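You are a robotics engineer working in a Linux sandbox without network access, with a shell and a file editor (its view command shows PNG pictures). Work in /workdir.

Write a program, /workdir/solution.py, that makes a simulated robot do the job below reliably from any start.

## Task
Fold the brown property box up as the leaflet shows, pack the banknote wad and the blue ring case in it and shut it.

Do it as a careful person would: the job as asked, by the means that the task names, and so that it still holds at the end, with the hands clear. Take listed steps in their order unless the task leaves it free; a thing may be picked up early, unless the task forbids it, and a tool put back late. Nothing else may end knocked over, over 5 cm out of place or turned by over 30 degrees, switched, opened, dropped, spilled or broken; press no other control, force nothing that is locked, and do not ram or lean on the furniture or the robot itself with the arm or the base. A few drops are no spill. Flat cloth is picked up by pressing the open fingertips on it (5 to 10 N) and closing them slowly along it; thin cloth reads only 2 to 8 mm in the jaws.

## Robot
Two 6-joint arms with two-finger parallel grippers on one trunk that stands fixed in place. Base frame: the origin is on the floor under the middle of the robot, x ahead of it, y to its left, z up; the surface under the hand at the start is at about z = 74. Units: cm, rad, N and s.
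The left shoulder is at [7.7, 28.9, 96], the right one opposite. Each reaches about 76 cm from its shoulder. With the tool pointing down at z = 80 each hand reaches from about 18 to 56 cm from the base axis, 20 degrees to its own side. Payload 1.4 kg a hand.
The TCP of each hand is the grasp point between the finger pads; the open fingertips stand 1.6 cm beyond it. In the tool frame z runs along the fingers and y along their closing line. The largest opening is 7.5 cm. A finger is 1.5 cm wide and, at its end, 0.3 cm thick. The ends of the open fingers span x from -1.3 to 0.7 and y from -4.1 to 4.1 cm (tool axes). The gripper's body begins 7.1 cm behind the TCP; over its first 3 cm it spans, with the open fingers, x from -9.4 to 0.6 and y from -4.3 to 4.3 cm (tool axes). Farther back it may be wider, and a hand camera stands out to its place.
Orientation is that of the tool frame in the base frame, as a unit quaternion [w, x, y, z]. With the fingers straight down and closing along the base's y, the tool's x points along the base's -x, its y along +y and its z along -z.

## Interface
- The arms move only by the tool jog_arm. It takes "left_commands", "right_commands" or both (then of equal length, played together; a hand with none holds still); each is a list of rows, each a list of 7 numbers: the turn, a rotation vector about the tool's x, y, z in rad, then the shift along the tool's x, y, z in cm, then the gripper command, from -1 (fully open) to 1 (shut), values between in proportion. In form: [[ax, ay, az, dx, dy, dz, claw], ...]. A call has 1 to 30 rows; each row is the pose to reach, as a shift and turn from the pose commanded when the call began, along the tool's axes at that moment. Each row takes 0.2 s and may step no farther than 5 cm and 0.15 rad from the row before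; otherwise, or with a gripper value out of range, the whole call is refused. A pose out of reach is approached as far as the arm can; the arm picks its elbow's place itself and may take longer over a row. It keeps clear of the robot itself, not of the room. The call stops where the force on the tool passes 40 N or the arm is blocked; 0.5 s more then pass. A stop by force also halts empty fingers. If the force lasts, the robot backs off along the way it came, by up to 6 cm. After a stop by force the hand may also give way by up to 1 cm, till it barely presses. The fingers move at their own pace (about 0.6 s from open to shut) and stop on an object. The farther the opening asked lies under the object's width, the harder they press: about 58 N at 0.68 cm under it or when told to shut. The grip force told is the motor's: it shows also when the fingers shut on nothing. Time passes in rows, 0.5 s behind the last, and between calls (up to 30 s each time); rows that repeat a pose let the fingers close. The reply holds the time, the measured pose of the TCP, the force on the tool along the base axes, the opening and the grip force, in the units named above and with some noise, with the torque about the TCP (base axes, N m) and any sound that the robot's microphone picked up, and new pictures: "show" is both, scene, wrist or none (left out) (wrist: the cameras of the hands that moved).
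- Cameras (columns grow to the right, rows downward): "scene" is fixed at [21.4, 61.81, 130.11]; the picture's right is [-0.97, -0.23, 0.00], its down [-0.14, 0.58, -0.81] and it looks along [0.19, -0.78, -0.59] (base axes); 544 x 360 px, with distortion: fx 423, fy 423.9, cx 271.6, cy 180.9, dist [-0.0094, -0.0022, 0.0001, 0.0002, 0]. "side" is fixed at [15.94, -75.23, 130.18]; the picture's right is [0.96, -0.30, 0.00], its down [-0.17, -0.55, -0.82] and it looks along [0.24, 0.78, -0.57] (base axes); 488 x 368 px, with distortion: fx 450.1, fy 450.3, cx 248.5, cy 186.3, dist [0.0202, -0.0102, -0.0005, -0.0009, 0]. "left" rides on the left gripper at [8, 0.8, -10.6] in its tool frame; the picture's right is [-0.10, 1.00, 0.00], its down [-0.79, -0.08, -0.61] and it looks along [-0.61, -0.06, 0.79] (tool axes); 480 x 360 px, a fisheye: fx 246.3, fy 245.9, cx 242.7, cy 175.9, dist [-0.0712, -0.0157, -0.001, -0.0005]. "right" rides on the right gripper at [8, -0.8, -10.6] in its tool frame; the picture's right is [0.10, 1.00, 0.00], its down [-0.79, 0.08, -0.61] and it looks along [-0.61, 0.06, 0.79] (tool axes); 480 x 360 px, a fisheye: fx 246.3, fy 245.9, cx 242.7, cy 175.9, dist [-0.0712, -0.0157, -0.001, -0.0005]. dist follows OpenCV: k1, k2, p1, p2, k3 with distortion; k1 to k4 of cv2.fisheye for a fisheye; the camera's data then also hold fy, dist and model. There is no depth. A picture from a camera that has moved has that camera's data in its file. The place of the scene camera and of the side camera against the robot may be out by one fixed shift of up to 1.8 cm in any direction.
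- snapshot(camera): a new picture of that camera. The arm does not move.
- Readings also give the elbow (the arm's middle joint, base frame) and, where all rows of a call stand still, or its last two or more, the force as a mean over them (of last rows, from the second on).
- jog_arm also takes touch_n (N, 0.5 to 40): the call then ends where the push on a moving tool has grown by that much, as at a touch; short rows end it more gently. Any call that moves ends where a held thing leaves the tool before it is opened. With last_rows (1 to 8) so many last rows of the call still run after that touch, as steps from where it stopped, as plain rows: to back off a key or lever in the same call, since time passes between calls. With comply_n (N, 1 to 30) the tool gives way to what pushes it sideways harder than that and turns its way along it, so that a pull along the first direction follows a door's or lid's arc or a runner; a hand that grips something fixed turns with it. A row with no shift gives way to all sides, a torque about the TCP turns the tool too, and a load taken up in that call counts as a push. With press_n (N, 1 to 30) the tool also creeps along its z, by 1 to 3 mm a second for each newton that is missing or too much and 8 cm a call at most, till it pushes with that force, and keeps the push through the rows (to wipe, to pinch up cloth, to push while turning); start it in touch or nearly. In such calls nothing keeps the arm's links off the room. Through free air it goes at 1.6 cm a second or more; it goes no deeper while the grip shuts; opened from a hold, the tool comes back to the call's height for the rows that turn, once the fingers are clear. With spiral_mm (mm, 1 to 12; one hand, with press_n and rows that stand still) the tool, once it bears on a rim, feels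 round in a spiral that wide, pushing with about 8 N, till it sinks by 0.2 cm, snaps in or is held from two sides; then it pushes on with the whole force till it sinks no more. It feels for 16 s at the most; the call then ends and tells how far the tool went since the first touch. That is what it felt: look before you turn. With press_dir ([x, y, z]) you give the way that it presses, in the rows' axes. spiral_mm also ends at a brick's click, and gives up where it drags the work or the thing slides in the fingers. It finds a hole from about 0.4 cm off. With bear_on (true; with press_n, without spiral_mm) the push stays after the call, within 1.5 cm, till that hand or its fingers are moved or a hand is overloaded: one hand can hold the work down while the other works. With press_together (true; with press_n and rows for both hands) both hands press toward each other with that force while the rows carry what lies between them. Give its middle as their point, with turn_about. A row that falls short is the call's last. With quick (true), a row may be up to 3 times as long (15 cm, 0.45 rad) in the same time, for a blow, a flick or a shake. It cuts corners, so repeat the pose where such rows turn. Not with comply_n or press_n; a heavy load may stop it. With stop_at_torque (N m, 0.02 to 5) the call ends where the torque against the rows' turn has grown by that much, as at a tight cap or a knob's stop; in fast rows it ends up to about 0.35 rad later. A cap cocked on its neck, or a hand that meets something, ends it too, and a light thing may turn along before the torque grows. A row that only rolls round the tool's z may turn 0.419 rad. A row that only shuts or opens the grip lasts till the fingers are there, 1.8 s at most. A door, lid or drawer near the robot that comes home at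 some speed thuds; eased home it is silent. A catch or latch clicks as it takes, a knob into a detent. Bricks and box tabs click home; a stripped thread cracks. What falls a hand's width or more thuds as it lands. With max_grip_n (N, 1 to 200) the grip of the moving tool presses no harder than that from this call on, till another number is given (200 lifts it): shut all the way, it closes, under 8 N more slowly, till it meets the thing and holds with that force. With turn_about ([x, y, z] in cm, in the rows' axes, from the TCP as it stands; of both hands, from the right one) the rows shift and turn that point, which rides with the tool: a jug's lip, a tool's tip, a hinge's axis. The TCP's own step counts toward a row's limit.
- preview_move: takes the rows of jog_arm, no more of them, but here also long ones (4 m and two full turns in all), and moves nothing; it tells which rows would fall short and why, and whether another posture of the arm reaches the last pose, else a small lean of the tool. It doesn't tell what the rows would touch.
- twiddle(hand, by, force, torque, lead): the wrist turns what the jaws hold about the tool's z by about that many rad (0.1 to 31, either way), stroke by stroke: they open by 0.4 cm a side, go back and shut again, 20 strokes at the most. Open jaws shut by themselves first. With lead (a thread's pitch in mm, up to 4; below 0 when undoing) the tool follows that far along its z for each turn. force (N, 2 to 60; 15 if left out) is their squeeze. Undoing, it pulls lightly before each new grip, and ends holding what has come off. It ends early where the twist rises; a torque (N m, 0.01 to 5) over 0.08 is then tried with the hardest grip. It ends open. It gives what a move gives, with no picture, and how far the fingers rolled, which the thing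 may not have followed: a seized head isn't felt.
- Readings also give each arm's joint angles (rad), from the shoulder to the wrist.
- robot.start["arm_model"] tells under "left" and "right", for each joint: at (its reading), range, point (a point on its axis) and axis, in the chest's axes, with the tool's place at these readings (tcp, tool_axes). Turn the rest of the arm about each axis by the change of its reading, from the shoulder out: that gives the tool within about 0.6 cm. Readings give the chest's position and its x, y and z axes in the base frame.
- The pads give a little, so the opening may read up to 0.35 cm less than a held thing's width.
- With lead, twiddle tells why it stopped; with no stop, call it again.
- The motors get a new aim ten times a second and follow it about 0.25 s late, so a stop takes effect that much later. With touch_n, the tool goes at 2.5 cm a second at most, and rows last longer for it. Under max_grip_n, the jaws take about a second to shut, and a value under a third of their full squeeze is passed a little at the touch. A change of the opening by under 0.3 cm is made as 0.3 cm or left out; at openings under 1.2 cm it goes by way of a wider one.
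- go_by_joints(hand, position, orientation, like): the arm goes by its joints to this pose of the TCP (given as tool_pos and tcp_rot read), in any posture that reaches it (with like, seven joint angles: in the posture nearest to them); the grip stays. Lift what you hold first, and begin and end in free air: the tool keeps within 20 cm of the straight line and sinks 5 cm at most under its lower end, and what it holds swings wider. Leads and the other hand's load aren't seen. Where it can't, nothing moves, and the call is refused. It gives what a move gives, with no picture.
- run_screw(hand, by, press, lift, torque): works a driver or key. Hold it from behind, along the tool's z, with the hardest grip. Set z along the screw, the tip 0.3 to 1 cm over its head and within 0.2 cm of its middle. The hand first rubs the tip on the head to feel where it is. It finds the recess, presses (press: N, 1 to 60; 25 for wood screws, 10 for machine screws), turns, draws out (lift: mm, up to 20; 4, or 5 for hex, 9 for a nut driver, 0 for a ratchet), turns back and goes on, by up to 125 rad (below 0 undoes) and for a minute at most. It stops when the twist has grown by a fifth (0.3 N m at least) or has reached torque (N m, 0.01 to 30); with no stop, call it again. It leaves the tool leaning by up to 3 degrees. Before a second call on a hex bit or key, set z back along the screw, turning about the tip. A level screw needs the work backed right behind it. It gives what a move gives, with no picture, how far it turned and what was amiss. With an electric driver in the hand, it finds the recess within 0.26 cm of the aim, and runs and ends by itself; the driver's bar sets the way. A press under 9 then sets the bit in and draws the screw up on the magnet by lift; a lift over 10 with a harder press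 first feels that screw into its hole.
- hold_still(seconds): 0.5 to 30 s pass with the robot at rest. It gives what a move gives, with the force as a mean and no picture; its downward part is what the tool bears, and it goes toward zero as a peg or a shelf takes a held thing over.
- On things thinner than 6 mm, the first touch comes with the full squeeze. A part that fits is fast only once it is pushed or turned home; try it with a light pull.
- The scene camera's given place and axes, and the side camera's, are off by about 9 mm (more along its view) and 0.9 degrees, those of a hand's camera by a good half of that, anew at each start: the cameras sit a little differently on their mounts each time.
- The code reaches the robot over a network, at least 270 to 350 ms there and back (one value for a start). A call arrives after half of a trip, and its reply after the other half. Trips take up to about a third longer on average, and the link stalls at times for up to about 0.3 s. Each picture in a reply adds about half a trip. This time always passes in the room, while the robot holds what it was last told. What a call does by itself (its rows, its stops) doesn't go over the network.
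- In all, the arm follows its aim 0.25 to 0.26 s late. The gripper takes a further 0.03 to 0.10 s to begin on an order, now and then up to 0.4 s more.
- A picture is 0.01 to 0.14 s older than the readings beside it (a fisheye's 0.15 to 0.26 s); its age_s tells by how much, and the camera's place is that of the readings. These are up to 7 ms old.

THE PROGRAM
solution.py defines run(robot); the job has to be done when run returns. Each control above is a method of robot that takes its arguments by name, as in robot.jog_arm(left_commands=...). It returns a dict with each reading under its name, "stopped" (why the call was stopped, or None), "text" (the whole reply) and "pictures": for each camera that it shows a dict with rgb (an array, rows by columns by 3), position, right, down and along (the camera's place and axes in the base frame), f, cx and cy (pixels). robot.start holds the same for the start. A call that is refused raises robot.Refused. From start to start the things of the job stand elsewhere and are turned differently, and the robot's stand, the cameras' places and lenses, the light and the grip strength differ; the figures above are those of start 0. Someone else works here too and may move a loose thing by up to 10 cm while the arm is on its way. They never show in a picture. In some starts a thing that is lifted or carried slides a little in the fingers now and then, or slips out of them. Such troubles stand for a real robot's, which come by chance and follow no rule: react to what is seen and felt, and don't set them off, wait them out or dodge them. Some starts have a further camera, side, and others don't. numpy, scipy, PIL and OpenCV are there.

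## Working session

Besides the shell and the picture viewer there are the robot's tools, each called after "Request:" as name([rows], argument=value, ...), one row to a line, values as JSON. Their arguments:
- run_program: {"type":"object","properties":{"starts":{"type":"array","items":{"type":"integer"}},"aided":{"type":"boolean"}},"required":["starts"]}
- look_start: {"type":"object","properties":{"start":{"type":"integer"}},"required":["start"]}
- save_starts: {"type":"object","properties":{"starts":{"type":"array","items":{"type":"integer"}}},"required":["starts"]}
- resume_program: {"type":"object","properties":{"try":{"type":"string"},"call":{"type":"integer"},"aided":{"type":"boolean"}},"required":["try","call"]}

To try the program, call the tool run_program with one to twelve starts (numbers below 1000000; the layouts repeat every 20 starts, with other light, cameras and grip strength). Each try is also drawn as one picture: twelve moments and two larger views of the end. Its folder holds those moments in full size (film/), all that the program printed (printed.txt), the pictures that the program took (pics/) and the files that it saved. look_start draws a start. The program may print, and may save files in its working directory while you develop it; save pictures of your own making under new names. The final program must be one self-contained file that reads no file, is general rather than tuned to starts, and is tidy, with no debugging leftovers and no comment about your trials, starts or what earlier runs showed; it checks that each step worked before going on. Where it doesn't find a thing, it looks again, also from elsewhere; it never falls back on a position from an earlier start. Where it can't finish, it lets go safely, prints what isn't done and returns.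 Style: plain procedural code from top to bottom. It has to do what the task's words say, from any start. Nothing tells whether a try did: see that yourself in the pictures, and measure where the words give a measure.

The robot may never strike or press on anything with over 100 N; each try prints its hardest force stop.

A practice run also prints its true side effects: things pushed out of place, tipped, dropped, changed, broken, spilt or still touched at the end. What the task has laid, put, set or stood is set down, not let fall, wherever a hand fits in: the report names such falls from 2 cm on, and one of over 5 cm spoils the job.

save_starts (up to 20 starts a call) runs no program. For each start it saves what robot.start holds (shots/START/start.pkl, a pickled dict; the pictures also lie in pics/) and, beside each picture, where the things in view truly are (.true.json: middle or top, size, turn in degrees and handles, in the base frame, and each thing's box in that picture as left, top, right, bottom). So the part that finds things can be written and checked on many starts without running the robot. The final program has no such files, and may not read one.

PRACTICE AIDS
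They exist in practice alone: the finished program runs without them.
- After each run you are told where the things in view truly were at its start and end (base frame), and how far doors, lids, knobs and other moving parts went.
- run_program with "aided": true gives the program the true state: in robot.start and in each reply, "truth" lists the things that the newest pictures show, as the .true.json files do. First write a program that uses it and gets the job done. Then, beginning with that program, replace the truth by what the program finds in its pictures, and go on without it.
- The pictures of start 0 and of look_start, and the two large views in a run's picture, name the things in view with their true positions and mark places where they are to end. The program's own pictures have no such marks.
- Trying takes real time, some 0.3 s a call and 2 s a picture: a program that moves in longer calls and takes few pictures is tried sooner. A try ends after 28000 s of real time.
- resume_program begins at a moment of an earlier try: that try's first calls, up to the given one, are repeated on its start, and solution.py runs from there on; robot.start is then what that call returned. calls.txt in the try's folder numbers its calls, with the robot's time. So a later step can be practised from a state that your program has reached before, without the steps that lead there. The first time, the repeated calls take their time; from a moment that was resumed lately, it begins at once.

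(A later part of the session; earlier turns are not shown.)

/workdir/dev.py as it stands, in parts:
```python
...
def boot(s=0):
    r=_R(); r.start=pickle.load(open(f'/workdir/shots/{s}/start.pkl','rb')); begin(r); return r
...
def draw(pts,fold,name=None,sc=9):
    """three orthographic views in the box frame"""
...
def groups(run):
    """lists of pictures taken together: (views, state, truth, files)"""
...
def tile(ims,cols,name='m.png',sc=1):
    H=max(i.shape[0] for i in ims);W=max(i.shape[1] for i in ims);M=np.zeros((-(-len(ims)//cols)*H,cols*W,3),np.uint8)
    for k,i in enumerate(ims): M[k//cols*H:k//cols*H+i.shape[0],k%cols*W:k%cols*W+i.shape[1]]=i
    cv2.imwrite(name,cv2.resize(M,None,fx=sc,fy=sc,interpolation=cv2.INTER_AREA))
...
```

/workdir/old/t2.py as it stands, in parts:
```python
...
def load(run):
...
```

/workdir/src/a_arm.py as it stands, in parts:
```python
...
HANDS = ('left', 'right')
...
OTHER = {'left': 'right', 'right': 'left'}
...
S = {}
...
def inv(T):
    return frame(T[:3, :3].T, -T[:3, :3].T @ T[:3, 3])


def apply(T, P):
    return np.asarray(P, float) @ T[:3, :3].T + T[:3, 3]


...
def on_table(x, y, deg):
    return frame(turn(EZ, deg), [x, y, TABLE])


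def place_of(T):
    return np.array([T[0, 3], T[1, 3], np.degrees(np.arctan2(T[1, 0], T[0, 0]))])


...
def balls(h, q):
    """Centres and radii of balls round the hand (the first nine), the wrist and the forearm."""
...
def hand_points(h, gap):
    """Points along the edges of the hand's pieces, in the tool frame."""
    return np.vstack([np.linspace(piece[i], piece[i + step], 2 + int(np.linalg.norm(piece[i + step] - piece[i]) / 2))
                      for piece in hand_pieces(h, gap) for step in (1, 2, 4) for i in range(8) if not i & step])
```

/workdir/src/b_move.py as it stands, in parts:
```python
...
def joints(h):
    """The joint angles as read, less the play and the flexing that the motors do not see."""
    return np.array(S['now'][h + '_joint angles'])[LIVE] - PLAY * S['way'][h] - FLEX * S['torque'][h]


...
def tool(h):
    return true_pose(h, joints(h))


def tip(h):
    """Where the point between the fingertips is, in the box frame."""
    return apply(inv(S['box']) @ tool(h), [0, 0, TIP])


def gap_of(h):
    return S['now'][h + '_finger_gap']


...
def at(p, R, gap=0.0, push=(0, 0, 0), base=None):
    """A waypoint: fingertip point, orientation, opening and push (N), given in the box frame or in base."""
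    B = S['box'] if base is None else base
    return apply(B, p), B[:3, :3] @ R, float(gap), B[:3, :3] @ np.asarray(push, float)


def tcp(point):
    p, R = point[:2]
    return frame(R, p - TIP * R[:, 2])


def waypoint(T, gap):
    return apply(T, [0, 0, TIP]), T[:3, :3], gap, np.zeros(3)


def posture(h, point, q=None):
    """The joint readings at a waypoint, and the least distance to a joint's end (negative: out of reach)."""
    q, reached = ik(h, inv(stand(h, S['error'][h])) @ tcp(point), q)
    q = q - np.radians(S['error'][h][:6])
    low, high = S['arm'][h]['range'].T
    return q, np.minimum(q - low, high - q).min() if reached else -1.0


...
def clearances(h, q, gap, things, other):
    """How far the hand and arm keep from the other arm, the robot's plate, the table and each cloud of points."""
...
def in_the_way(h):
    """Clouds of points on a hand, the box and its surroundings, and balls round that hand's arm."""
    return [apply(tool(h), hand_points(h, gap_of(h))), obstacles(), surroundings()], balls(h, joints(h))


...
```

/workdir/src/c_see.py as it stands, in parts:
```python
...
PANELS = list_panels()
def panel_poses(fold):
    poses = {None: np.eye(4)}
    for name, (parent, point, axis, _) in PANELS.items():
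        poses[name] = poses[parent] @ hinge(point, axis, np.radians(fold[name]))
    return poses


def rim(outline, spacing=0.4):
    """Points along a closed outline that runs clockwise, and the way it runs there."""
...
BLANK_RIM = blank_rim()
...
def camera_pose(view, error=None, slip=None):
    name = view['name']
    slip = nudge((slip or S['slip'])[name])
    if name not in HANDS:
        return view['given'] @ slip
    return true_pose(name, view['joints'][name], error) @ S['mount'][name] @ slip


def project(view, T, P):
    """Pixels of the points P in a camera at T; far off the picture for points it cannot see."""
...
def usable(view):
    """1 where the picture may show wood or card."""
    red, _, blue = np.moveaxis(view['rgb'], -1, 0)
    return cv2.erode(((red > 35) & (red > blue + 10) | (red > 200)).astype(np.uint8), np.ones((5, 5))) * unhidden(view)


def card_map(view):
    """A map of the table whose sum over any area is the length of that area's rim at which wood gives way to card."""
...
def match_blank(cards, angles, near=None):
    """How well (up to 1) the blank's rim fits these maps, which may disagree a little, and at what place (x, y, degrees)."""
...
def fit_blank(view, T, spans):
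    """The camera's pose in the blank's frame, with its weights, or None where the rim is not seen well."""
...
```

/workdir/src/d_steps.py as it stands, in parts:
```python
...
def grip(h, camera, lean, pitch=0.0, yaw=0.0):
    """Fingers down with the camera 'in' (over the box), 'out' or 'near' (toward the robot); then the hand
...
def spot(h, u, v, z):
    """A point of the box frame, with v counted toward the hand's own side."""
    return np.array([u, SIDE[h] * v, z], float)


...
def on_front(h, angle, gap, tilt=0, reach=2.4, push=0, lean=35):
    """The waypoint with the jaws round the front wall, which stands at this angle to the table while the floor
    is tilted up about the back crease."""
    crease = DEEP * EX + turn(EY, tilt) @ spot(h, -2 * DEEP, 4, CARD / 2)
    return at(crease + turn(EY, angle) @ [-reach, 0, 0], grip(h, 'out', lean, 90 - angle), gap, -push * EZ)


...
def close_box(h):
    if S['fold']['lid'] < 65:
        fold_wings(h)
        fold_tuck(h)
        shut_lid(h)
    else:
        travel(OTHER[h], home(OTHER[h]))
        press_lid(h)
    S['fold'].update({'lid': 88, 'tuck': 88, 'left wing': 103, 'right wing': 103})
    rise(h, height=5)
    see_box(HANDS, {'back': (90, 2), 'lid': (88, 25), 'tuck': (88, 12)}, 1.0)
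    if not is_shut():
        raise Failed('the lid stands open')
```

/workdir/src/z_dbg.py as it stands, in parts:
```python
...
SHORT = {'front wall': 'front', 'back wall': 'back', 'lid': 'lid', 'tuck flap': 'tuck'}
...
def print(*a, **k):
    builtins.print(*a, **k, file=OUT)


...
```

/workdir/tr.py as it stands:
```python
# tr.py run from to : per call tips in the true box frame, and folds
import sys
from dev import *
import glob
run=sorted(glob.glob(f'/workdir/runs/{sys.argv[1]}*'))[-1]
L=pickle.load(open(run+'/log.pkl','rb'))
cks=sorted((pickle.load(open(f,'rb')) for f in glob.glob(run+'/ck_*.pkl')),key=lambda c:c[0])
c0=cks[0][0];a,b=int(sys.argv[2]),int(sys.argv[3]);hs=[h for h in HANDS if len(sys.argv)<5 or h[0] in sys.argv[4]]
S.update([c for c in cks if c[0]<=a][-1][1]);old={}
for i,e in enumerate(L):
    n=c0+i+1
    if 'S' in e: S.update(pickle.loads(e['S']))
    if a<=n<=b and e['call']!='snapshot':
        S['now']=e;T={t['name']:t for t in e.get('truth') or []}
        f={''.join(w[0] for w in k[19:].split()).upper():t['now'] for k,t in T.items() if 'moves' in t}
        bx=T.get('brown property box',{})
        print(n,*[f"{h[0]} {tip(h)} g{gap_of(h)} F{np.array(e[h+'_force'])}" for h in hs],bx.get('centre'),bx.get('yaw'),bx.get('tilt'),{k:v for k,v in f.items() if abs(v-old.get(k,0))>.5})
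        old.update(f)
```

```bash
cd /workdir && cat > moment.py <<'EOF'
# moment.py run call [run call ...]: model drawing and clearances at the end of a call
import sys,glob
from dev import *
def moment(run,n):
    run=sorted(glob.glob(f'/workdir/runs/{run}'))[-1]
    L=pickle.load(open(run+'/log.pkl','rb'))
    cks=sorted((pickle.load(open(f,'rb')) for f in glob.glob(run+'/ck_*.pkl')),key=lambda c:c[0]);c0=cks[0][0]
    ck=[c for c in cks if c[0]<=n][-1];S.update(ck[1])
    for e in L[ck[0]-c0:n-c0]:
        if 'S' in e: S.update(pickle.loads(e['S']))
        if 'fit' in e: st=e['fit']['state'];S['box']=on_table(*st[:3]);S['fold']=dict(zip(PANELS,st[3:]))
    S['now']=e=L[n-c0-1]
    S['fold'].update({SHORT[t['name'][19:]]:t['now'] for t in e.get('truth') or [] if 'moves' in t})
    return e
if __name__=='__main__':
    ims=[]
    for run,n in zip(sys.argv[1::2],sys.argv[2::2]):
        e=moment(run,int(n))
        for h in HANDS: print(run,n,h,tip(h),gap_of(h),np.array(e[h+'_force']),'arm,slab,table,hand,box,things',clearances(h,joints(h),gap_of(h),*in_the_way(OTHER[h])),'err',S['error'][h][:6])
        ims.append(draw({h:waypoint(tool(h),gap_of(h)) for h in HANDS},S['fold']))
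    cv2.imwrite('m.png',np.vstack(ims))
EOF
python3 moment.py 075_start115 381 075_start116 349 075_start100 290; python3 tr.py 075_start115 378 384 | cut -c1-200;  python3 tr.py 075_start118 373 377 | cut -c1-200; python3 tr.py 075_start22 340 345 | cut -c1-200
```

```text
075_start115 381 left [-1.66  7.38  1.39] 2.79 [-2.8  3.8  1.8] arm,slab,table,hand,box,things [ 3.47  5.13  1.05  4.54  0.   12.97] err [-0.33  1.51 -0.14  2.76 -1.33 -0.89]
075_start115 381 right [-4.84 -4.    2.67] 0.16 [-1.7 -1.4 13.5] arm,slab,table,hand,box,things [ 3.47 11.85  2.25  4.69  0.   15.08] err [ 0.05  0.62 -0.3  -0.94 -0.45 -1.06]
075_start116 349 left [-1.34  7.78  1.54] 0.72 [-1.6  2.1  2. ] arm,slab,table,hand,box,things [ 5.22 11.97  1.31  5.23 -0.55 24.72] err [-0.21  0.7   0.39 -1.76 -0.76  2.14]
075_start116 349 right [-4.28 -3.96  2.92] 0.15 [ 0.2 -1.8  1.2] arm,slab,table,hand,box,things [ 5.22 17.94  2.49  5.35  0.   15.37] err [-0.09  0.7  -0.42 -0.91 -0.77  1.98]
075_start100 290 left [-4.84  3.85  2.47] 0.15 [-3.3  0.9 15.4] arm,slab,table,hand,box,things [15.67 11.99  2.04 12.26  0.   17.65] err [ 0.12  0.84 -0.98 -1.48  1.15  3.08]
075_start100 290 right [ 5.29 -6.31  3.95] 0.0 [ 3.8 -1.8 -2. ] arm,slab,table,hand,box,things [15.67 16.09  2.41 13.42  0.    3.  ] err [ 0.06  1.17  0.07 -0.19 -1.38 -2.25]
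378 l [-1.44  6.64  3.52] g3.43 F[-2.   2.3  3.1] r [-4.8  -4.04  2.67] g0.16 F[-2.3 -2.1 14.3] [37.5, -1.2, 74.1] -90.0 0 {'LWT': 101.4, 'LIW': 10.0, 'LFE': 91.3, 'LOW': 90.5, 'LBE': 94.0, 'FW': 88.6
379 l [-1.59  6.98  2.77] g2.76 F[-3.5  3.4  2.8] r [-4.8  -4.04  2.67] g0.16 F[-2.9 -2.2 13.5] [37.5, -1.2, 74.1] -90.0 0 {'LWT': 103.0, 'LIW': 30.4, 'LBE': 93.3}
380 l [-1.7   7.25  2.  ] g2.24 F[-1.5  2.3  2.2] r [-4.8  -4.04  2.67] g0.16 F[-2.6 -1.9 13.3] [37.5, -1.2, 74.1] -90.0 0 {'LIW': 48.9, 'LBE': 92.2}
381 l [-1.69  7.35  1.39] g2.79 F[-2.8  3.8  1.8] r [-4.8  -4.04  2.67] g0.16 F[-1.7 -1.4 13.5] [37.5, -1.2, 74.1] -90.0 0 {'LIW': 50.7, 'LBE': 91.5, 'L': -5.4}
382 l [-1.58  7.59  1.49] g1.98 F[ 1.1  0.4 -0.3] r [-4.73 -3.84  2.87] g0.16 F[-0.1 -1.1  2.2] [37.5, -1.2, 74.1] -91.0 0 {'LIW': 71.8, 'LWT': 92.1}
383 l [-3.47  7.64  8.11] g2.98 F[ 1.1  0.  -2.4] r [-4.71 -3.93  2.85] g0.16 F[-0.6  0.1  1.2] [37.5, -1.3, 74.1] -91.0 0 {'LWT': 85.3, 'LFE': 89.4, 'LIW': 93.8, 'LOW': 89.4, 'LBE': 89.4, 'L': -1.3}
384 l [-7.98 31.43 15.11] g7.45 F[ 1.7 -1.5 -0.7] r [-4.76 -3.88  2.85] g0.16 F[-0.1 -1.1  0.1] [37.5, -1.2, 74.1] -91.0 0 {'LIW': 92.9, 'LWT': 86.2}
373 l [-1.94  7.18  2.43] g2.85 F[-2.2  1.9  1.5] r [-4.75 -3.99  2.6 ] g0.16 F[-2.2 -2.5 13.1] [36.9, -0.4, 74.1] -91.0 0 {'LFE': 89.3, 'LWT': 99.3, 'LIW': 40.8, 'LOW': 88.7, 'FW': 88.1, 'LBE': 89.3,
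374 l [-1.81  7.39  2.21] g1.97 F[-2.5  2.7  1.9] r [-4.75 -3.99  2.6 ] g0.16 F[-2.4 -2.  13.3] [36.9, -0.4, 74.1] -91.0 0 {'LWT': 100.7, 'LIW': 54.0}
375 l [-1.6   7.36  1.26] g2.79 F[-3.3  3.   1.9] r [-4.75 -3.99  2.6 ] g0.16 F[-1.8 -2.2 11.7] [36.9, -0.4, 74.1] -91.0 0 {'L': -3.0}
376 l [-1.67  7.64  1.26] g1.98 F[0.1 1.4 2. ] r [-4.66 -3.72  2.87] g0.16 F[-0.9 -1.8  0.5] [36.9, -0.5, 74.1] -91.0 0 {'LFE': 91.9, 'LIW': 76.7, 'LOW': 90.5, 'LWT': 88.2, 'LBE': 92.3}
377 l [-3.58  7.78  7.93] g3.05 F[ 0.1  0.7 -1.8] r [-4.65 -3.8   2.85] g0.15 F[ 0.4 -1.1 -0.7] [37.0, -0.5, 74.1] -91.0 0 {'LIW': 52.5, 'LFE': 88.8, 'LWT': 57.3, 'LOW': 51.9, 'LBE': 88.7, 'L': -1.4}
340 l [-1.65  7.67  2.57] g2.83 F[-3.   6.   3.4] r [-4.8  -3.98  2.54] g0.14 F[ 2.  -1.9 14.1] [37.3, -1.2, 74.1] -90.0 0 {'LFE': 90.0, 'LWT': 101.9, 'LOW': 90.0, 'LIW': 46.8, 'FW': 87.8, 'LBE': 90.5
341 l [-1.73  7.49  2.11] g2.24 F[-3.4  3.8  3.3] r [-4.75 -4.06  2.53] g0.17 F[-1.2 -1.8 13.1] [37.5, -1.4, 74.1] -92.0 0 {'LFE': 89.3, 'LWT': 92.4, 'LOW': 88.9, 'LIW': 66.7, 'LBE': 89.2, 'LLW': 47.5
342 l [-1.51  7.87  1.74] g2.87 F[-4.1  4.2  5.1] r [-4.75 -4.06  2.53] g0.17 F[-1.2 -2.1 12.4] [37.5, -1.4, 74.1] -92.0 0 {'LIW': 71.6, 'LLW': 66.4, 'L': -18.1}
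343 l [-1.51  7.87  1.74] g2.87 F[-4.5  4.6  6. ] r [-4.75 -4.06  2.53] g0.17 F[-1.2 -2.2 13.2] [37.5, -1.4, 74.1] -92.0 0 {}
344 l [-1.12  7.75  1.64] g1.82 F[-5.4  2.9  1. ] r [-4.3  -3.65  2.98] g0.17 F[ 1.9 -0.1  0.9] [37.7, -1.1, 74.3] -92.0 1 {'LIW': 75.7, 'LWT': 90.6, 'FW': 87.1, 'LLW': 45.6, 'BW': 84.1, 'L': -12.6}
345 l [-3.13  8.18  8.07] g3.01 F[ 0.3  2.4 -1.8] r [-4.3  -3.8   2.89] g0.14 F[ 0.  -0.2  0.2] [37.7, -1.3, 74.1] -91.0 0 {'LWT': 74.0, 'LIW': 104.1, 'LLW': 16.3, 'BW': 86.9}
```

View /workdir/m.png

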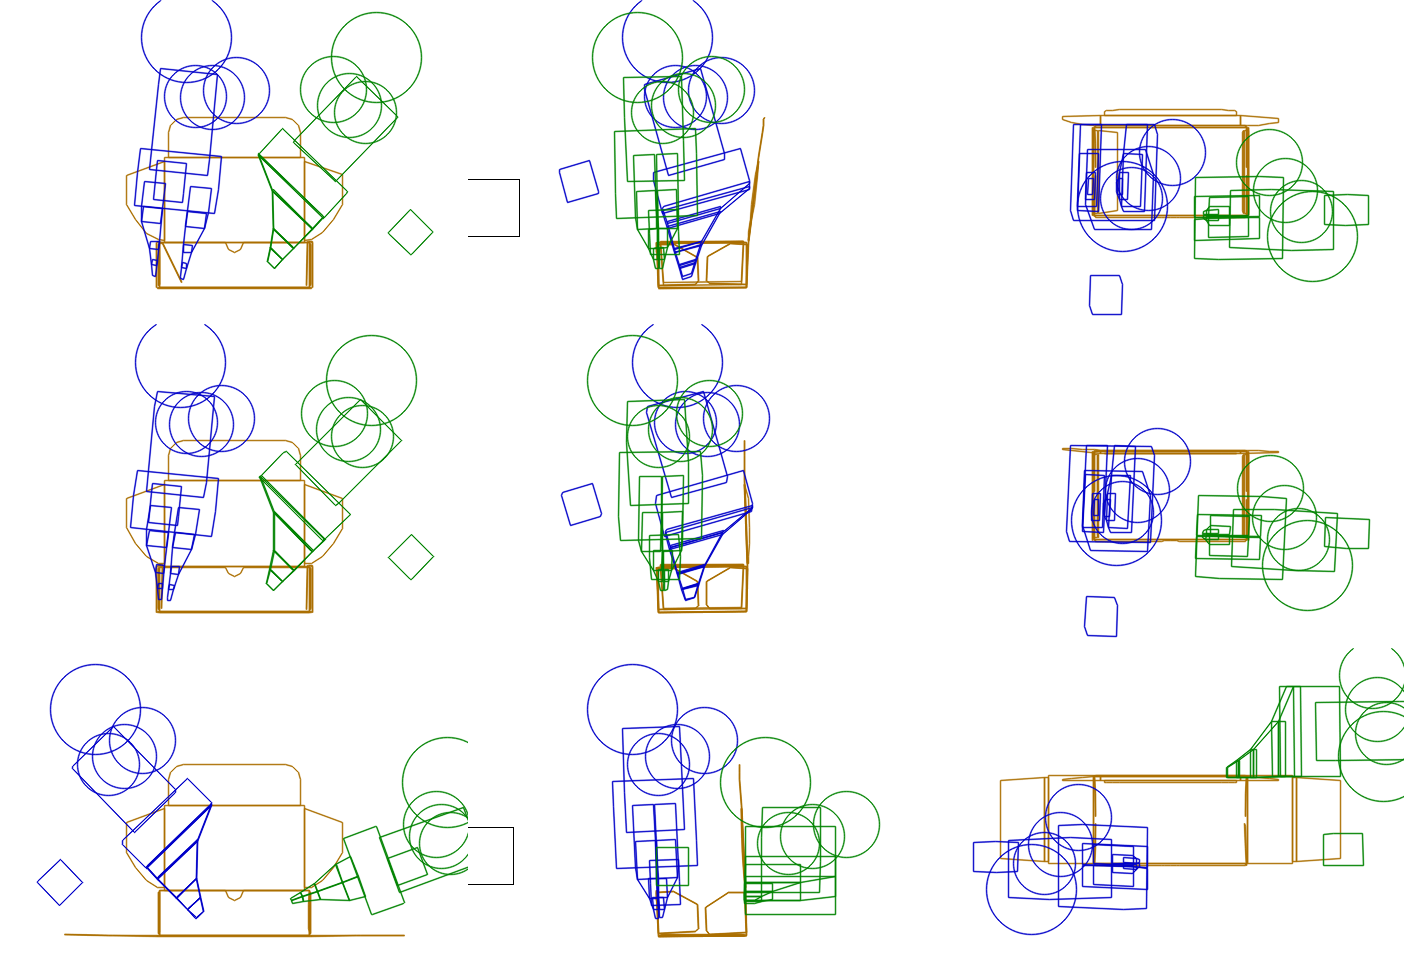

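```bash
cd /workdir && sed -n '/before roll_side_l/,/rolled/p' runs/075_start22/out.txt | head -16 | cut -c1-170; sed -n '/before roll_side_l/,/rolled/p' runs/075_start116/out.txt | head -14 | cut -c1-170; grep -h click runs/075_start115/out.txt; grep -h 'see q.*LW=' runs/075_start*/out.txt | grep 'back=[789]' | grep -o 'LW=[-0-9]*' | tr '\n' ' '; grep -h "before tip_back\|before raise_front" runs/075_start*/out.txt | cut -c1-100; grep -h -A1 nudged runs/075_start*/out.txt | grep left | cut -c1-40 | tr '\n' ' '; grep -h -A1 'before roll_side_r' runs/075_start*/out.txt | grep -o 'back=[0-9]*~' | tr '\n' ' '
```

```text
[319] == before roll_side_l back=87.8 lid=-1.5 RT=86.2
[321] pinched RO=89.4 | r tip [-5.   -4.05  2.37] err [-0.07 -0.05 -0.1 ] gap 0.14
[328] see q0.94 front=88~1 back=88~1 err [0.23 0.08 0.7 ] 
[333] up box [37.1, -1.1, 74.1] y1 t0 LI=5.5 LO=88.8 LT=6.2 | l tip [-1.69  9.49  5.41] err [-0.19  0.19 -0.04] gap 5.42
[334] f [-1.5  8.   5.4] err [ 0.   0.3 -0.1] g5.42 F[ 0. -3. -1.] LI=12.7 LO=90.6 LT=16.9
[335] f [-1.5  7.3  5. ] err [0.1 0.  0.2] g5.11 F[ 1. -3. -2.] LT=37.4
[336] f [-1.5  7.   4.5] err [ 0.1 -0.1  0.3] g4.51 F[ 0. -2. -3.] LT=56.8
[337] f [-1.5  7.   3.9] err [ 0.2 -0.1  0.2] g3.92 F[ 0. -2. -4.] LI=11.6 LT=79.3
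[338] f [-1.5  7.   3.3] err [ 0.1 -0.2  0. ] g3.39 F[-0. -1. -2.] LI=10.5 LT=102 LW=0.1
[339] >> ['stopped in row 3 (left hand): the held thing left the tool; the commanded pose is now the measured one']
[340] f [-1.5  7.3  2.7] err [ 0.1  0.6 -0.1] g2.83 F[-0. -1. -2.] box [37.3, -1.2, 74.1] y0 t0 LBE=90.5 LFE=90 LI=46.8 LW=7.7
[341] f [-1.5  7.6  2.2] err [ 0.   0.1 -0. ] g2.24 F[-1. -1. -1.] box [37.5, -1.4, 74.1] y-2 t0 back=83.8 LBE=89.2 LI=66.7 LO=88.9 LT=92.4 LW=47.5 lid=-9.5
[341] rolled  | l tip [-1.45  7.69  2.11] err [0.58 0.41 0.32] gap 2.24
[354] == before roll_side_l box [37.6, -1.3, 74.1] y-1 t0 back=87.6 LI=103 LT=74 LW=16.3 lid=-6.9 tuck=-0
[360] see q0.68 front=88~1 back=86~1 err [ 0.12 -0.08  0.51] LO+39 LT+14 LI+6 LW-14
[362] see q0.67 front=88~1 back=86~1 err [ 0.13 -0.12  0.3 ] LI+6 LW-14
[319] == before roll_side_l back=87.8 LW=-1 lid=2 RT=84.8
[321] pinched box [43.0, -0.5, 74.1] y0 t0 RI=94.4 | r tip [-4.84 -3.8   2.46] err [ 0.08  0.2  -0.01] gap 0.15
[328] see q0.93 front=88~1 back=88~1 err [ 0.11 -0.05  0.36] 
[333] up box [43.0, -0.7, 74.1] y0 t0 LI=5.6 LO=89 LT=6.3 | l tip [-1.4   9.37  5.49] err [0.1  0.07 0.04] gap 5.26
[334] f [-1.5  8.   5.4] err [-0.   0.3 -0.2] g5.55 F[ 0. -2. -1.] LBE=90.2 LI=12.5 LO=90.5 LT=17.4
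[335] f [-1.5  7.3  5. ] err [0.1 0.  0.3] g5.24 F[ 0. -2. -1.] LT=38.2
[336] f [-1.5  7.   4.5] err [ 0.1 -0.2  0.1] g4.54 F[ 0. -1. -1.] LT=61.7
[337] f [-1.5  7.   3.9] err [0.6 0.1 0.4] g3.93 F[ 0. -2. -5.] box [43.0, -0.7, 74.1] y-1 t0 LBE=89.3 LI=10.8 LO=88.7 LT=79.8 LW=-5.1 lid=0.7
[338] f [-1.5  7.   3.3] err [1.1 0.5 0.8] g3.4 F[ 0. -3. -9.] box [43.3, -0.9, 74.1] y-3 t0 LFE=91 LI=15.8 LO=81.7 LT=90.6
[339] f [-1.5  7.   3.3] err [1.1 0.5 0.6] g3.38 F[  0.  -5. -10.] box [43.3, -1.0, 74.1] y-3 t0 LI=32.2 LT=81.4 lid=2.4
[340] f [-1.5  7.   3.3] err [1.1 0.4 0.5] g3.38 F[ -0.  -6. -11.] LI=41.1 LO=82.8 LT=76.6 lid=3.6
[341] f [-1.5  7.   3.3] err [1.  0.3 0.4] g3.36 F[ -1.  -6. -11.] LFE=92.3 LI=45.5 LT=74.8 lid=4.4
[342] f [-1.5  7.3  2.7] err [1.3 0.  1. ] g2.79 F[-3. -5. -8.] box [43.6, -1.3, 74.1] y-5 t0 LFE=89 LI=71.8 LO=85 LT=61.6
[343] f [-1.5  7.3  2.7] err [ 1.3 -0.1  0.8] g2.79 F[-3. -4. -7.] box [43.6, -1.4, 74.1] y-5 t0 LI=76.9 LO=85.9
[353] >> ['heard: click']
LW=47 LW=-0 LW=20 LW=3 LW=44 LW=-3 LW=20 LW=-2 LW=48 LW=2 LW=44 LW=1 LW=45 LW=1 LW=18 LW=-3 LW=25 LW=0 LW=45 LW=0 LW=23 LW=2 LW=23 LW=1 [158] == before raise_front_l box [32.3, 6.1, 74.1] y-2 t0 back=80.2 LW=-4.2 lid=1.3 RO=-0.1
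[161] == before raise_front_l back=79.6 LW=-2.6 lid=1.3
[161] == before raise_front_l box [30.6, 6.0, 74.1] y0 t0 LW=-4.3 lid=1.2 RO=-0.1
[156] == before raise_front_l box [40.1, 0.8, 74.1] y-1 t0 back=78.5 LW=-2.9
[165] == before raise_front_l box [39.1, 0.0, 74.1] y-3 t0 back=79.6 LO=1 LW=-0.3 lid=1.3 RO=-0
[171] == before raise_front_l box [30.4, 6.3, 74.1] y1 t0 LW=-4.2 lid=1.1 RO=-0.1
[193] == before raise_front_l box [27.8, 5.5, 74.1] y1 t0 LW=-4 lid=1 RO=-0.1
[159] == before raise_front_l box [39.5, -0.3, 74.1] y2 t0 back=79 LW=-5.2
[194] == before raise_front_l box [29.3, 6.2, 74.1] y2 t0 back=80.2 LW=-2.8 lid=0.9
[159] == before raise_front_l box [35.6, 0.3, 74.1] y-1 t0 back=79.6 LW=-1.4 lid=1.3 RO=-0
[164] == before raise_front_l box [29.2, 6.0, 74.1] y3 t0 back=80.2 LW=-3.3 lid=1
[176] == before raise_front_l box [35.4, -0.1, 74.1] y-2 t0 back=79.6 LW=-4 lid=1.3
[291] left back=80.5 [295] left back=79.9 [301] left back=80.1 [290] left back=78.8 [298] left back=79.8 [311] left back=80 [333] left back=80.5 [294] left back=80 [328] left back=80.5 [293] left back=79.8 [304] left back=80.6 [312] left back=79.9 back=78~ back=78~ back=78~ back=78~ back=78~ back=77~ back=79~ back=77~ back=79~ back=77~ back=79~ back=78~ 
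```

```bash
cd /workdir && python3 - <<'EOF'
import pickle
for s in (115,22,118,116):
    L=pickle.load(open(f'runs/075_start{s}/log.pkl','rb'))
    print(s,[(i+1,e['call'],[l for l in e['text'].split('\n') if 'heard' in l]) for i,e in enumerate(L) if 'heard' in e['text']])
L=pickle.load(open(f'runs/075_start115/log.pkl','rb'))
print(L[381]['text'])
EOF
python3 tr.py 075_start115 383 410 l | cut -c1-240 | head -8; python3 tr.py 075_start118 404 410 l | cut -c1-240;  sed -n '/before pack_b/,$p' runs/075_start22/out.txt | head -14 | cut -c1-170
```

```text
115 [(353, 'jog_arm', ['heard: click'])]
22 [(313, 'jog_arm', ['heard: click']), (424, 'jog_arm', ['heard: click'])]
118 [(347, 'jog_arm', ['heard: click']), (449, 'jog_arm', ['heard: click'])]
116 [(313, 'jog_arm', ['heard: click']), (404, 'jog_arm', ['heard: click'])]
t: 850.2
left_tool_pos: [35.3, 5.31, 77.57]
left_tcp_rot: [0.159, -0.002, 0.986, 0.039]
left_force: [1.1, 0.4, -0.3]
left_mean force: [-2.97, 3.27, 1.87]
left_ft_torque: [-0.26, -0.01, -0.01]
left_finger_gap: 1.98
left_finger_force: 4.5
left_joint angles: [0.744, 0.614, 0.0, 1.862, 0.478, 1.845, 0.723]
left_elbow: [18.71, 18.28, 117.6]
right_tool_pos: [32.45, -6.42, 77.76]
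right_tcp_rot: [0.258, -0.647, 0.667, 0.265]
right_force: [-0.1, -1.1, 2.2]
right_mean force: [-2.78, -3.2, 13.86]
right_ft_torque: [-0.01, -0.16, -0.03]
right_finger_gap: 0.16
right_finger_force: 53.8
right_joint angles: [0.524, 0.422, 0.0, 2.339, -0.063, 0.934, -0.867]
right_elbow: [17.09, -23.61, 120.11]
left joints allow a turn about the tool's z of: [1.222, -1.222]
chest position: [-0.02, 0.01, 96.01]
chest axes: [[1.0, 0.0, 0.0001], [0.0, 1.0, 0.0], [-0.0001, 0.0, 1.0]]
stops so far: 1, the hardest at 40 N
stopped in row 1 (right hand): the force on the tool passed its limit at 40 N (the readings are from after the stop); the commanded pose is now the measured one
383 l [-3.47  7.64  8.11] g2.98 F[ 1.1  0.  -2.4] [37.5, -1.3, 74.1] -91.0 0 {'FW': 88.6, 'RIW': 93.7, 'RWT': 85.5, 'LWT': 85.3, 'ROW': 89.4, 'LFE': 89.4, 'LIW': 93.8, 'LOW': 89.4, 'LLW': -1.7, 'LBE': 89.4, 'BW': 87.7, 'L': -1.3}
384 l [-7.98 31.43 15.11] g7.45 F[ 1.7 -1.5 -0.7] [37.5, -1.2, 74.1] -91.0 0 {'LIW': 92.9, 'LWT': 86.2}
385 l [-7.93 31.42 15.1 ] g7.45 F[ 3.  -1.6  0.4] [37.5, -1.2, 74.1] -91.0 0 {}
386 l [-5.3   9.51 14.77] g7.45 F[ 3.5  0.4 -0.4] [37.5, -1.2, 74.1] -90.0 0 {}
391 l [-1.86  6.41 17.93] g7.45 F[-3.5  2.9 -1. ] [37.5, -1.2, 74.1] -90.0 0 {}
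393 l [-1.86  6.41 17.93] g7.45 F[-3.2  2.3 -1.1] [37.5, -1.2, 74.1] -90.0 0 {}
394 l [-7.78 31.62 15.05] g7.45 F[ 3.4 -1.6 -0.5] [37.5, -1.2, 74.1] -90.0 0 {}
395 l [-7.78 31.62 15.05] g7.45 F[ 2.4 -0.4  0.8] [37.5, -1.2, 74.1] -90.0 0 {}
404 l [-1.73  7.57  2.24] g2.22 F[-2.3  3.9  1.3] [37.0, -0.4, 74.1] -90.0 0 {'LFE': 89.3, 'LIW': 72.6, 'LWT': 79.3, 'LOW': 88.4, 'LBE': 89.3, 'FW': 86.9, 'RIW': 94.6, 'RWT': 84.6, 'ROW': 89.4, 'LLW': -1.1, 'BW': 88.0, 'L': -2.1}
405 l [-1.56  7.75  1.39] g2.76 F[-2.7  2.8  1.2] [37.0, -0.4, 74.1] -90.0 0 {'LIW': 76.2, 'LWT': 81.3, 'L': -4.1}
406 l [-1.6   8.23  1.34] g1.39 F[-2.1  4.   0.3] [37.0, -0.5, 74.1] -91.0 0 {'LFE': 92.8, 'LIW': 101.2, 'LOW': 90.6, 'LWT': 73.0, 'LBE': 92.9}
407 l [-3.41  8.08  7.97] g2.96 F[ 1.4  0.8 -2.4] [37.0, -0.5, 74.1] -91.0 0 {'LIW': 54.4, 'LFE': 88.6, 'LWT': 57.4, 'LOW': 52.0, 'LBE': 88.7, 'L': -1.4}
408 l [-3.41  8.08  7.97] g2.96 F[ 0.7  0.8 -2. ] [37.0, -0.5, 74.1] -91.0 0 {}
409 l [-8.65 31.61 14.85] g7.5 F[ 0.7 -2.  -1. ] [37.0, -0.5, 74.1] -91.0 0 {}
410 l [-8.87 31.72 15.03] g7.5 F[ 6.1 -2.1  1.3] [37.0, -0.5, 74.1] -91.0 0 {}
[430] == before pack_b box [37.7, -1.7, 74.2] y-1 t1 back=89.3 front=88.9 LO=89.4 LT=93.1 LW=97.2 lid=-9.8
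[435] item banknote wad [ 45.74  39.49 -45.32] [ 45.44  39.17 -45.89] 0.8 0.48 [ 0.84  0.17 -0.89]
[438] grip box [37.5, -1.6, 74.1] y-1 t0  | l tip [ 6.16 40.94  0.46] err [-0.06 -0.05 -0.14] gap 5.14
[445] see q0.91  err [0.13 0.12 0.18] LW-95
[448] down box [40.2, -11.0, 74.1] y-6 t0 LFE=90.2 LO=90.5 LW=93.3 | l tip [2.95 0.31 5.11] err [ 2.85 -2.59  4.51] gap 5.14
Trying to pack the banknote wad: it came down on something.
[448] set_down:1307 < pack:1356
[448] == before recover 
[451] down LW=91.2 | l tip [ 5.87 41.19  0.79] err [0.07 0.12 0.19] gap 5.14
[465] see q0.49 lid=60~1 err [0.22 7.72 5.67] lid+70 LW-89 WRONG
[469] see q0.90 lid=-9~1 err [0.1  0.05 0.38] LW-90
[469] == before pack_b LO=89.5
[473] item banknote wad [45.  39.5 90. ] [44.93 39.5  90.68] 0.81 0.52 [0.83 0.1  0.68]
[476] grip  | l tip [-1.46 50.46  0.61] err [-0.12 -0.05  0.01] gap 5.14
```

```bash
cd /workdir && cat > _t.py <<'EOF'
from dev import *
boot(45);S['leaflet']=np.array([[200,0.]])
S['fold'].update(back=88,front=88)
for x in (36.5,43.5):
  S['box']=on_table(x,-.7,0)
  po=panel_poses(S['fold'])
  lid=np.vstack([apply(S['box']@po[n],np.vstack([rim(PANELS[n][3],.3)[0]]+[PANELS[n][3].mean(0)*(1-s)+s*rim(PANELS[n][3],.3)[0] for s in (.9,.8,.7,.6,.5)])) for n in ('lid','tuck','left wing','right wing')])
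  for h in HANDS:
    o=OTHER[h];op=on_front(o,88,0,lean=44);qo=posture(o,op)[0]
    for pitch in (16,20,24,28):
      cs=[]
      P=[((9.5, 7.6), (11.8, 3)), ((8.2, 7.9), (10.4, 3)),((6.8, 7.9), (9.2, 3)), ((5.8, 7.1), (8.8, 3)), ((5.3, 6), (8.7, 3)),((5.2, 4.8), (8.7, 3)), ((5.4, 3.8), (8.7, 2.8)), ((5.9, 2.9), (8.7, 2.5)),((6.5, 2.2), (8.7, 2.1))]
      pts=[]
      for i,ou in P:
        (v, z), (dv, dz) = np.add(i, ou) / 2, np.subtract(ou, i)
        pts.append(at(spot(h, -1.5, v, z), grip(h, 'near', np.degrees(np.arctan2(-dz, dv)), pitch), np.hypot(dv, dz)))
      pts+=[at(spot(h,-1.5,v,1.1),grip(h,'near',l,pitch),.8) for v,l in((8,10),(8.4,-7),(8.8,-23))]
      for pt in pts:
        q,room=posture(h,pt);cs.append(np.r_[room,clearances(h,q,pt[2],[apply(tcp(op),hand_points(o,0)),lid],balls(o,qo)),(cdist(lid,balls(h,q)[0][9:])-balls(h,q)[1][9:]).min()])
      print(x,h,pitch,np.min(cs,0),np.argmin(cs,0))
EOF
python3 _t.py
```

```text
36.5 left 16 [ 0.53  0.49  4.86  0.67  0.1  -0.66 -0.66] [ 1 11 11 11 11 11 11]
36.5 left 20 [ 0.47 -0.34  4.15  0.64 -0.98  0.52  0.76] [ 1 11  5 11 11 11 11]
36.5 left 24 [ 0.37 -1.2   3.52  0.6  -1.77  1.14  2.17] [ 1 11  0 11 11  9 11]
36.5 left 28 [ 0.21 -1.65  2.94  0.57 -1.72  1.81  3.58] [ 1 11  9 11 11 11 11]
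36.5 right 16 [ 0.53  0.56  4.86  0.67  0.27 -0.77 -0.77] [ 1 11 10 11 11 11 11]
36.5 right 20 [ 0.46 -0.16  4.15  0.64 -0.8   0.52  0.65] [ 1 11  5 11 11 11 11]
36.5 right 24 [ 0.4  -1.02  3.52  0.6  -1.59  1.14  2.06] [ 1 11  2 11 11  9 11]
36.5 right 28 [ 0.25 -1.48  2.94  0.57 -1.62  1.81  3.47] [ 1 11  9 11 11 11 11]
43.5 left 16 [ 0.54  0.84 11.86  0.67  0.62 -1.16 -1.16] [ 1 11 11 11 11 11 11]
43.5 left 20 [ 0.6   0.49 11.15  0.64 -0.14  0.21  0.21] [ 1 11 11 11 11 11 11]
43.5 left 24 [ 0.64 -0.3  10.52  0.6  -0.84  1.14  1.6 ] [ 1 11  7 11 11  9 11]
43.5 left 28 [ 0.5  -0.76  9.94  0.57 -1.03  1.81  2.99] [ 1 11  8 11 11 11 11]
43.5 right 16 [ 0.52  0.92 11.86  0.67  0.69 -1.28 -1.28] [ 1 11 11 11 11 11 11]
43.5 right 20 [ 0.57  0.58 11.15  0.64  0.03  0.1   0.1 ] [ 1 11  2 11 11 11 11]
43.5 right 24 [ 0.62 -0.12 10.52  0.6  -0.65  1.14  1.5 ] [ 1 11  7 11 11  9 11]
43.5 right 28 [ 0.53 -0.58  9.94  0.57 -0.86  1.81  2.9 ] [ 1 11 10 11 11 11 11]
```

```bash
cd /workdir; grep -l "leant" runs/0[67]*/out.txt | head -20; for f in $(grep -l 'before roll_side_r' runs/06[5-9]*/out.txt runs/07[0-2]*/out.txt); do echo $f $(sed -n '/before roll_side_r/,/seated/p' $f | grep -o -E 'see q[0-9.]* front=[0-9~]* back=[0-9]*|nudged|seated [-0-9]*|Trying.*' | head -4 | tr '\n' ' '); done | cut -c1-200
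```

```text
runs/071_start6/out.txt
runs/075_start100/out.txt
runs/075_start103/out.txt
runs/075_start116/out.txt
runs/071_start0/out.txt Trying to roll the right wall in: the jaws missed the card. see q0.83 front=60~1 back=77 see q0.89 front=35~1 back=77 see q0.90 front=35~1 back=77
runs/071_start12/out.txt Trying to roll the right wall in: the jaws missed the card. see q0.85 front=59~1 back=80 see q0.89 front=36~1 back=79 see q0.90 front=36~1 back=79
runs/071_start15/out.txt Trying to roll the right wall in: the jaws missed the card. see q0.87 front=34~1 back=75 see q0.87 front=34~1 back=76 see q0.94 front=34~1 back=76
runs/071_start16/out.txt Trying to roll the right wall in: the jaws missed the card. see q0.87 front=61~1 back=79 see q0.93 front=37~1 back=78 see q0.93 front=37~1 back=78
runs/071_start3/out.txt Trying to roll the right wall in: the jaws missed the card. see q0.85 front=61~1 back=78 see q0.81 front=119~1 back=79 see q0.81 front=61~1 back=79
runs/071_start4/out.txt Trying to roll the right wall in: the jaws missed the card. see q0.91 front=38~1 back=79 see q0.92 front=38~1 back=79 see q0.93 front=38~1 back=79
runs/071_start6/out.txt see q0.87 front=89~1 back=77 nudged Trying to roll the right wall in: a move was cut short. Trying to roll the right wall in: a move was cut short.
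runs/071_start8/out.txt Trying to roll the right wall in: the jaws missed the card. see q0.86 front=60~1 back=80 see q0.92 front=39~1 back=79 see q0.93 front=39~1 back=79
runs/072_start29/out.txt see q0.89 front=88~1 back=78 nudged seated -14
runs/072_start31/out.txt see q0.89 front=87~1 back=78 nudged seated -19
runs/072_start34/out.txt see q0.89 front=89~1 back=79 nudged seated -19
```

```bash
cd /workdir && head -24 runs/075_start101/out.txt | cut -c1-170; python3 - <<'EOF'
import pickle,glob,numpy as np
np.set_printoptions(precision=1,suppress=True,linewidth=200)
for f in sorted(glob.glob('runs/075*/ck_pack_b.pkl')):
    S=pickle.load(open(f,'rb'))[1];print(f[9:18],S['error']['left'][:6],S['error']['right'][:6],len(S['views']),len(S['places']),list(S['slip']))
EOF
```

```text
[0] == before lay_out box [38.3, 1.5, 74.1] y-17 t0 
[10] blank 0.49 [ 38.5   0.5 -20. ]
[10] BLANK MOVED [ 38.5   0.5 -20. ] [ 32.53   7.22 -17.17]
[10] BLANK MOVED [ 32.53   7.22 -17.17] [ 38.53  -0.42 -17.11]
[10] BLANK MOVED [ 38.53  -0.42 -17.11] [ 31.92   7.86 -16.87]
[10] BLANK MOVED [ 31.92   7.86 -16.87] [ 38.53  -0.46 -17.11]
[10] BLANK MOVED [ 38.53  -0.46 -17.11] [ 29.34   9.76 -19.27]
[10] calibrate 12 0.92 [ 33.1    3.96 -19.15] {'right': 2, 'left': 2}
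[10] item banknote wad [45.  23.5] [ 44.19  23.28 -63.38] 0.77 1.0 [ 0.09 -0.92 -0.38]
[10] item ring case [ 49. -32.] [ 48.91 -32.1  -29.29] 0.79 0.84 [-0.29 -0.8  -1.29]
[13] BLANK MOVED [ 33.1    3.96 -19.15] [ 38.09   0.53 -17.64]
[24] calibrate 18 0.88 [ 38.35   0.91 -17.43] {'right': 2, 'left': 2}
[24] places [35.5  0.   0. ] [36.  0.  0.] [38.  0.  0.]
[24] == before park_b 
[26] item banknote wad [ 44.19  23.28 -63.38] [ 44.06  23.63 -63.4 ] 0.87 0.56 [-0.04 -0.57 -0.4 ]
[29] grip  | l tip [-1.3 23.3  0.5] err [ 0.06 -0.1  -0.1 ] gap 5.15
[32] down  | l tip [-5.2  38.83  0.69] err [0.02 0.01 0.09] gap 5.15
[36] item banknote wad [45.  39.5 90. ] [45.34 39.48 90.61] 0.84 0.32 [ 0.24 -0.42  0.61]
[37] == before park_r 
[39] item ring case [ 48.91 -32.1  -29.29] [ 48.93 -32.03 -27.77] 0.74 1.0 [-0.27 -0.73  0.23]
[42] grip  | r tip [ 19.94 -28.32   0.52] err [-0.02 -0.07 -0.08] gap 4.56
[45] down  | r tip [ 18.39 -36.64   0.6 ] err [-0.06 -0.08 -0.  ] gap 4.56
[49] item ring case [ 45.  -39.5  90. ] [ 44.94 -39.57  88.67] 0.8 1.0 [-0.26 -0.77 -0.33]
[50] == before settle_blank 
start100/ [ 0.1  0.8 -1.  -1.5  1.2  3.1] [ 0.1  1.2  0.1 -0.2 -1.4 -2.3] 34 2 ['scene', 'right', 'left', 'side']
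start101/ [ 0.2  0.6 -0.6  0.4  0.3  4. ] [ 0.1  0.6 -0.2  1.3  0.4 -0.7] 36 9 ['scene', 'right', 'left', 'side']
start103/ [ 0.3  0.5 -0.1 -1.2  0.3 -0.1] [ 0.7  0.  -0.2  2.3  3.4 -1.9] 34 3 ['scene', 'right', 'left', 'side']
start107/ [ 0.4  0.9 -0.2  5.3  1.5 -2.1] [ 0.2  1.2 -0.  -1.7  0.8  1.8] 33 3 ['scene', 'right', 'left', 'side']
start108/ [ 0.2 -0.1 -0.1  1.3  1.4  4. ] [ 0.   0.4 -0.3  3.1 -0.7 -1.9] 32 2 ['scene', 'right', 'left', 'side']
start112/ [-0.1  0.1 -0.3 -1.8  0.5  1.8] [ 0.1  0.5 -0.4 -0.2 -0.5 -0.5] 34 2 ['scene', 'right', 'left', 'side']
start115/ [-0.3  1.5 -0.1  2.8 -1.3 -0.9] [ 0.1  0.6 -0.3 -0.9 -0.4 -1.1] 36 3 ['scene', 'right', 'left', 'side']
start116/ [-0.2  0.7  0.4 -1.8 -0.8  2.1] [-0.1  0.7 -0.4 -0.9 -0.8  2. ] 34 3 ['scene', 'right', 'left', 'side']
start118/ [ 0.1  1.6 -0.  -0.9  0.4  2. ] [ 0.   0.9  0.4 -2.9  0.7 -0.2] 36 3 ['scene', 'right', 'left', 'side']
start22/c [-0.1  1.  -0.3 -1.8 -1.1 -1.8] [ 0.   0.6  0.3  0.6  0.  -3.4] 33 3 ['scene', 'right', 'left', 'side']
start25/c [ 0.1  0.1  0.2  3.  -0.4 -2.8] [ 0.7  0.4  0.4 -0.7  2.4  0.4] 36 3 ['scene', 'right', 'left', 'side']
start30/c [-0.1  1.1 -0.4  2.8  0.2  2.1] [ 0.3  0.1 -0.3 -1.5  0.9 -0.1] 35 3 ['scene', 'right', 'left', 'side']
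```

```bash
cd /workdir && cat > _t.py <<'EOF'
from dev import *
G=groups('075_start101')[:3]
ims=[]
for vs,st,T,fs in G:
    S.update(st);S['bright']={};S['views']=[]
    S['error']={h:np.zeros(12) for h in HANDS};S['slip']={k:np.zeros(6) for k in S['slip']}
    for v,f in zip(vs,fs):
        place=np.array([38.5,.5,-20])
        sc,rough=match_blank([card_map(v)], place[2] + np.arange(-36, 37, 3), place)
        spans = np.maximum(3, (1.0 if v['name'] in HANDS else 0.5) * np.array([24, 16, 10, 6, 4, 3]))
        out=[]
        for r in (rough,place):
            fit=fit_blank(v, inv(on_table(*r)) @ camera_pose(v), spans)
            out.append(fit and np.r_[place_of(camera_pose(v)@inv(fit[0])),(camera_pose(v)@inv(fit[0]))[2,3]])
        print(f[-14:],round(sc,2),rough,out)
        if np.hypot(*(rough-place)[:2])>4:
            im=np.ascontiguousarray(v['rgb'][...,::-1].astype(np.uint8));fit=fit_blank(v, inv(on_table(*rough)) @ camera_pose(v), spans)
            if fit:
              for p in project(v,fit[0],BLANK_RIM[0]): cv2.circle(im,tuple(p.round().astype(int)),1,(0,255,0),-1)
            ims+=[im,cv2.cvtColor(np.clip((v['hue']-.4)*400,0,255).astype(np.uint8)*usable(v),cv2.COLOR_GRAY2BGR)]
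tile(ims[:4],2)
EOF
python3 _t.py
```

```text
/002_scene.png 0.69 [ 38.5  -0.5 -17. ] [array([ 38.53,  -0.42, -17.11,  74.02]), array([ 38.53,  -0.42, -17.11,  74.02])]
/003_right.png 0.66 [ 39.5   2.5 -20. ] [array([ 39.3 ,   2.1 , -18.46,  73.95]), array([ 39.3 ,   2.1 , -18.46,  73.95])]
s/004_left.png 0.59 [ 37.   0. -20.] [array([ 37.39,   0.36, -21.7 ,  73.48]), array([ 37.39,   0.36, -21.7 ,  73.48])]
s/005_side.png 0.22 [ 36.5   2.5 -20. ] [array([ 31.94,   7.85, -16.86,  80.88]), None]
/007_scene.png 0.59 [ 38.5  -0.5 -17. ] [array([ 38.53,  -0.46, -17.11,  74.08]), array([ 38.53,  -0.46, -17.11,  74.08])]
/008_right.png 0.52 [ 40.   3. -20.] [array([ 39.61,   2.23, -18.18,  74.32]), array([ 39.61,   2.23, -18.18,  74.32])]
s/009_left.png 0.41 [ 37.   2. -20.] [array([ 37.71,   1.69, -21.12,  73.12]), array([ 37.71,   1.69, -21.12,  73.12])]
s/010_side.png 0.18 [ 35.5   2.5 -23. ] [array([ 29.35,   9.77, -19.19,  83.37]), array([ 29.34,   9.76, -19.32,  83.32])]
s/014_left.png 0.51 [ 37.   0. -20.] [array([ 37.27,   0.4 , -21.67,  73.6 ]), array([ 37.27,   0.4 , -21.67,  73.6 ])]Traceback (most recent call last):
  File "/workdir/_t.py", line 21, in <module>
    tile(ims[:4],2)
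    ~~~~^^^^^^^^^^^
  File "/workdir/dev.py", line 59, in tile
    H=max(i.shape[0] for i in ims);W=max(i.shape[1] for i in ims);M=np.zeros((-(-len(ims)//cols)*H,cols*W,3),np.uint8)
ValueError: max() iterable argument is empty
```

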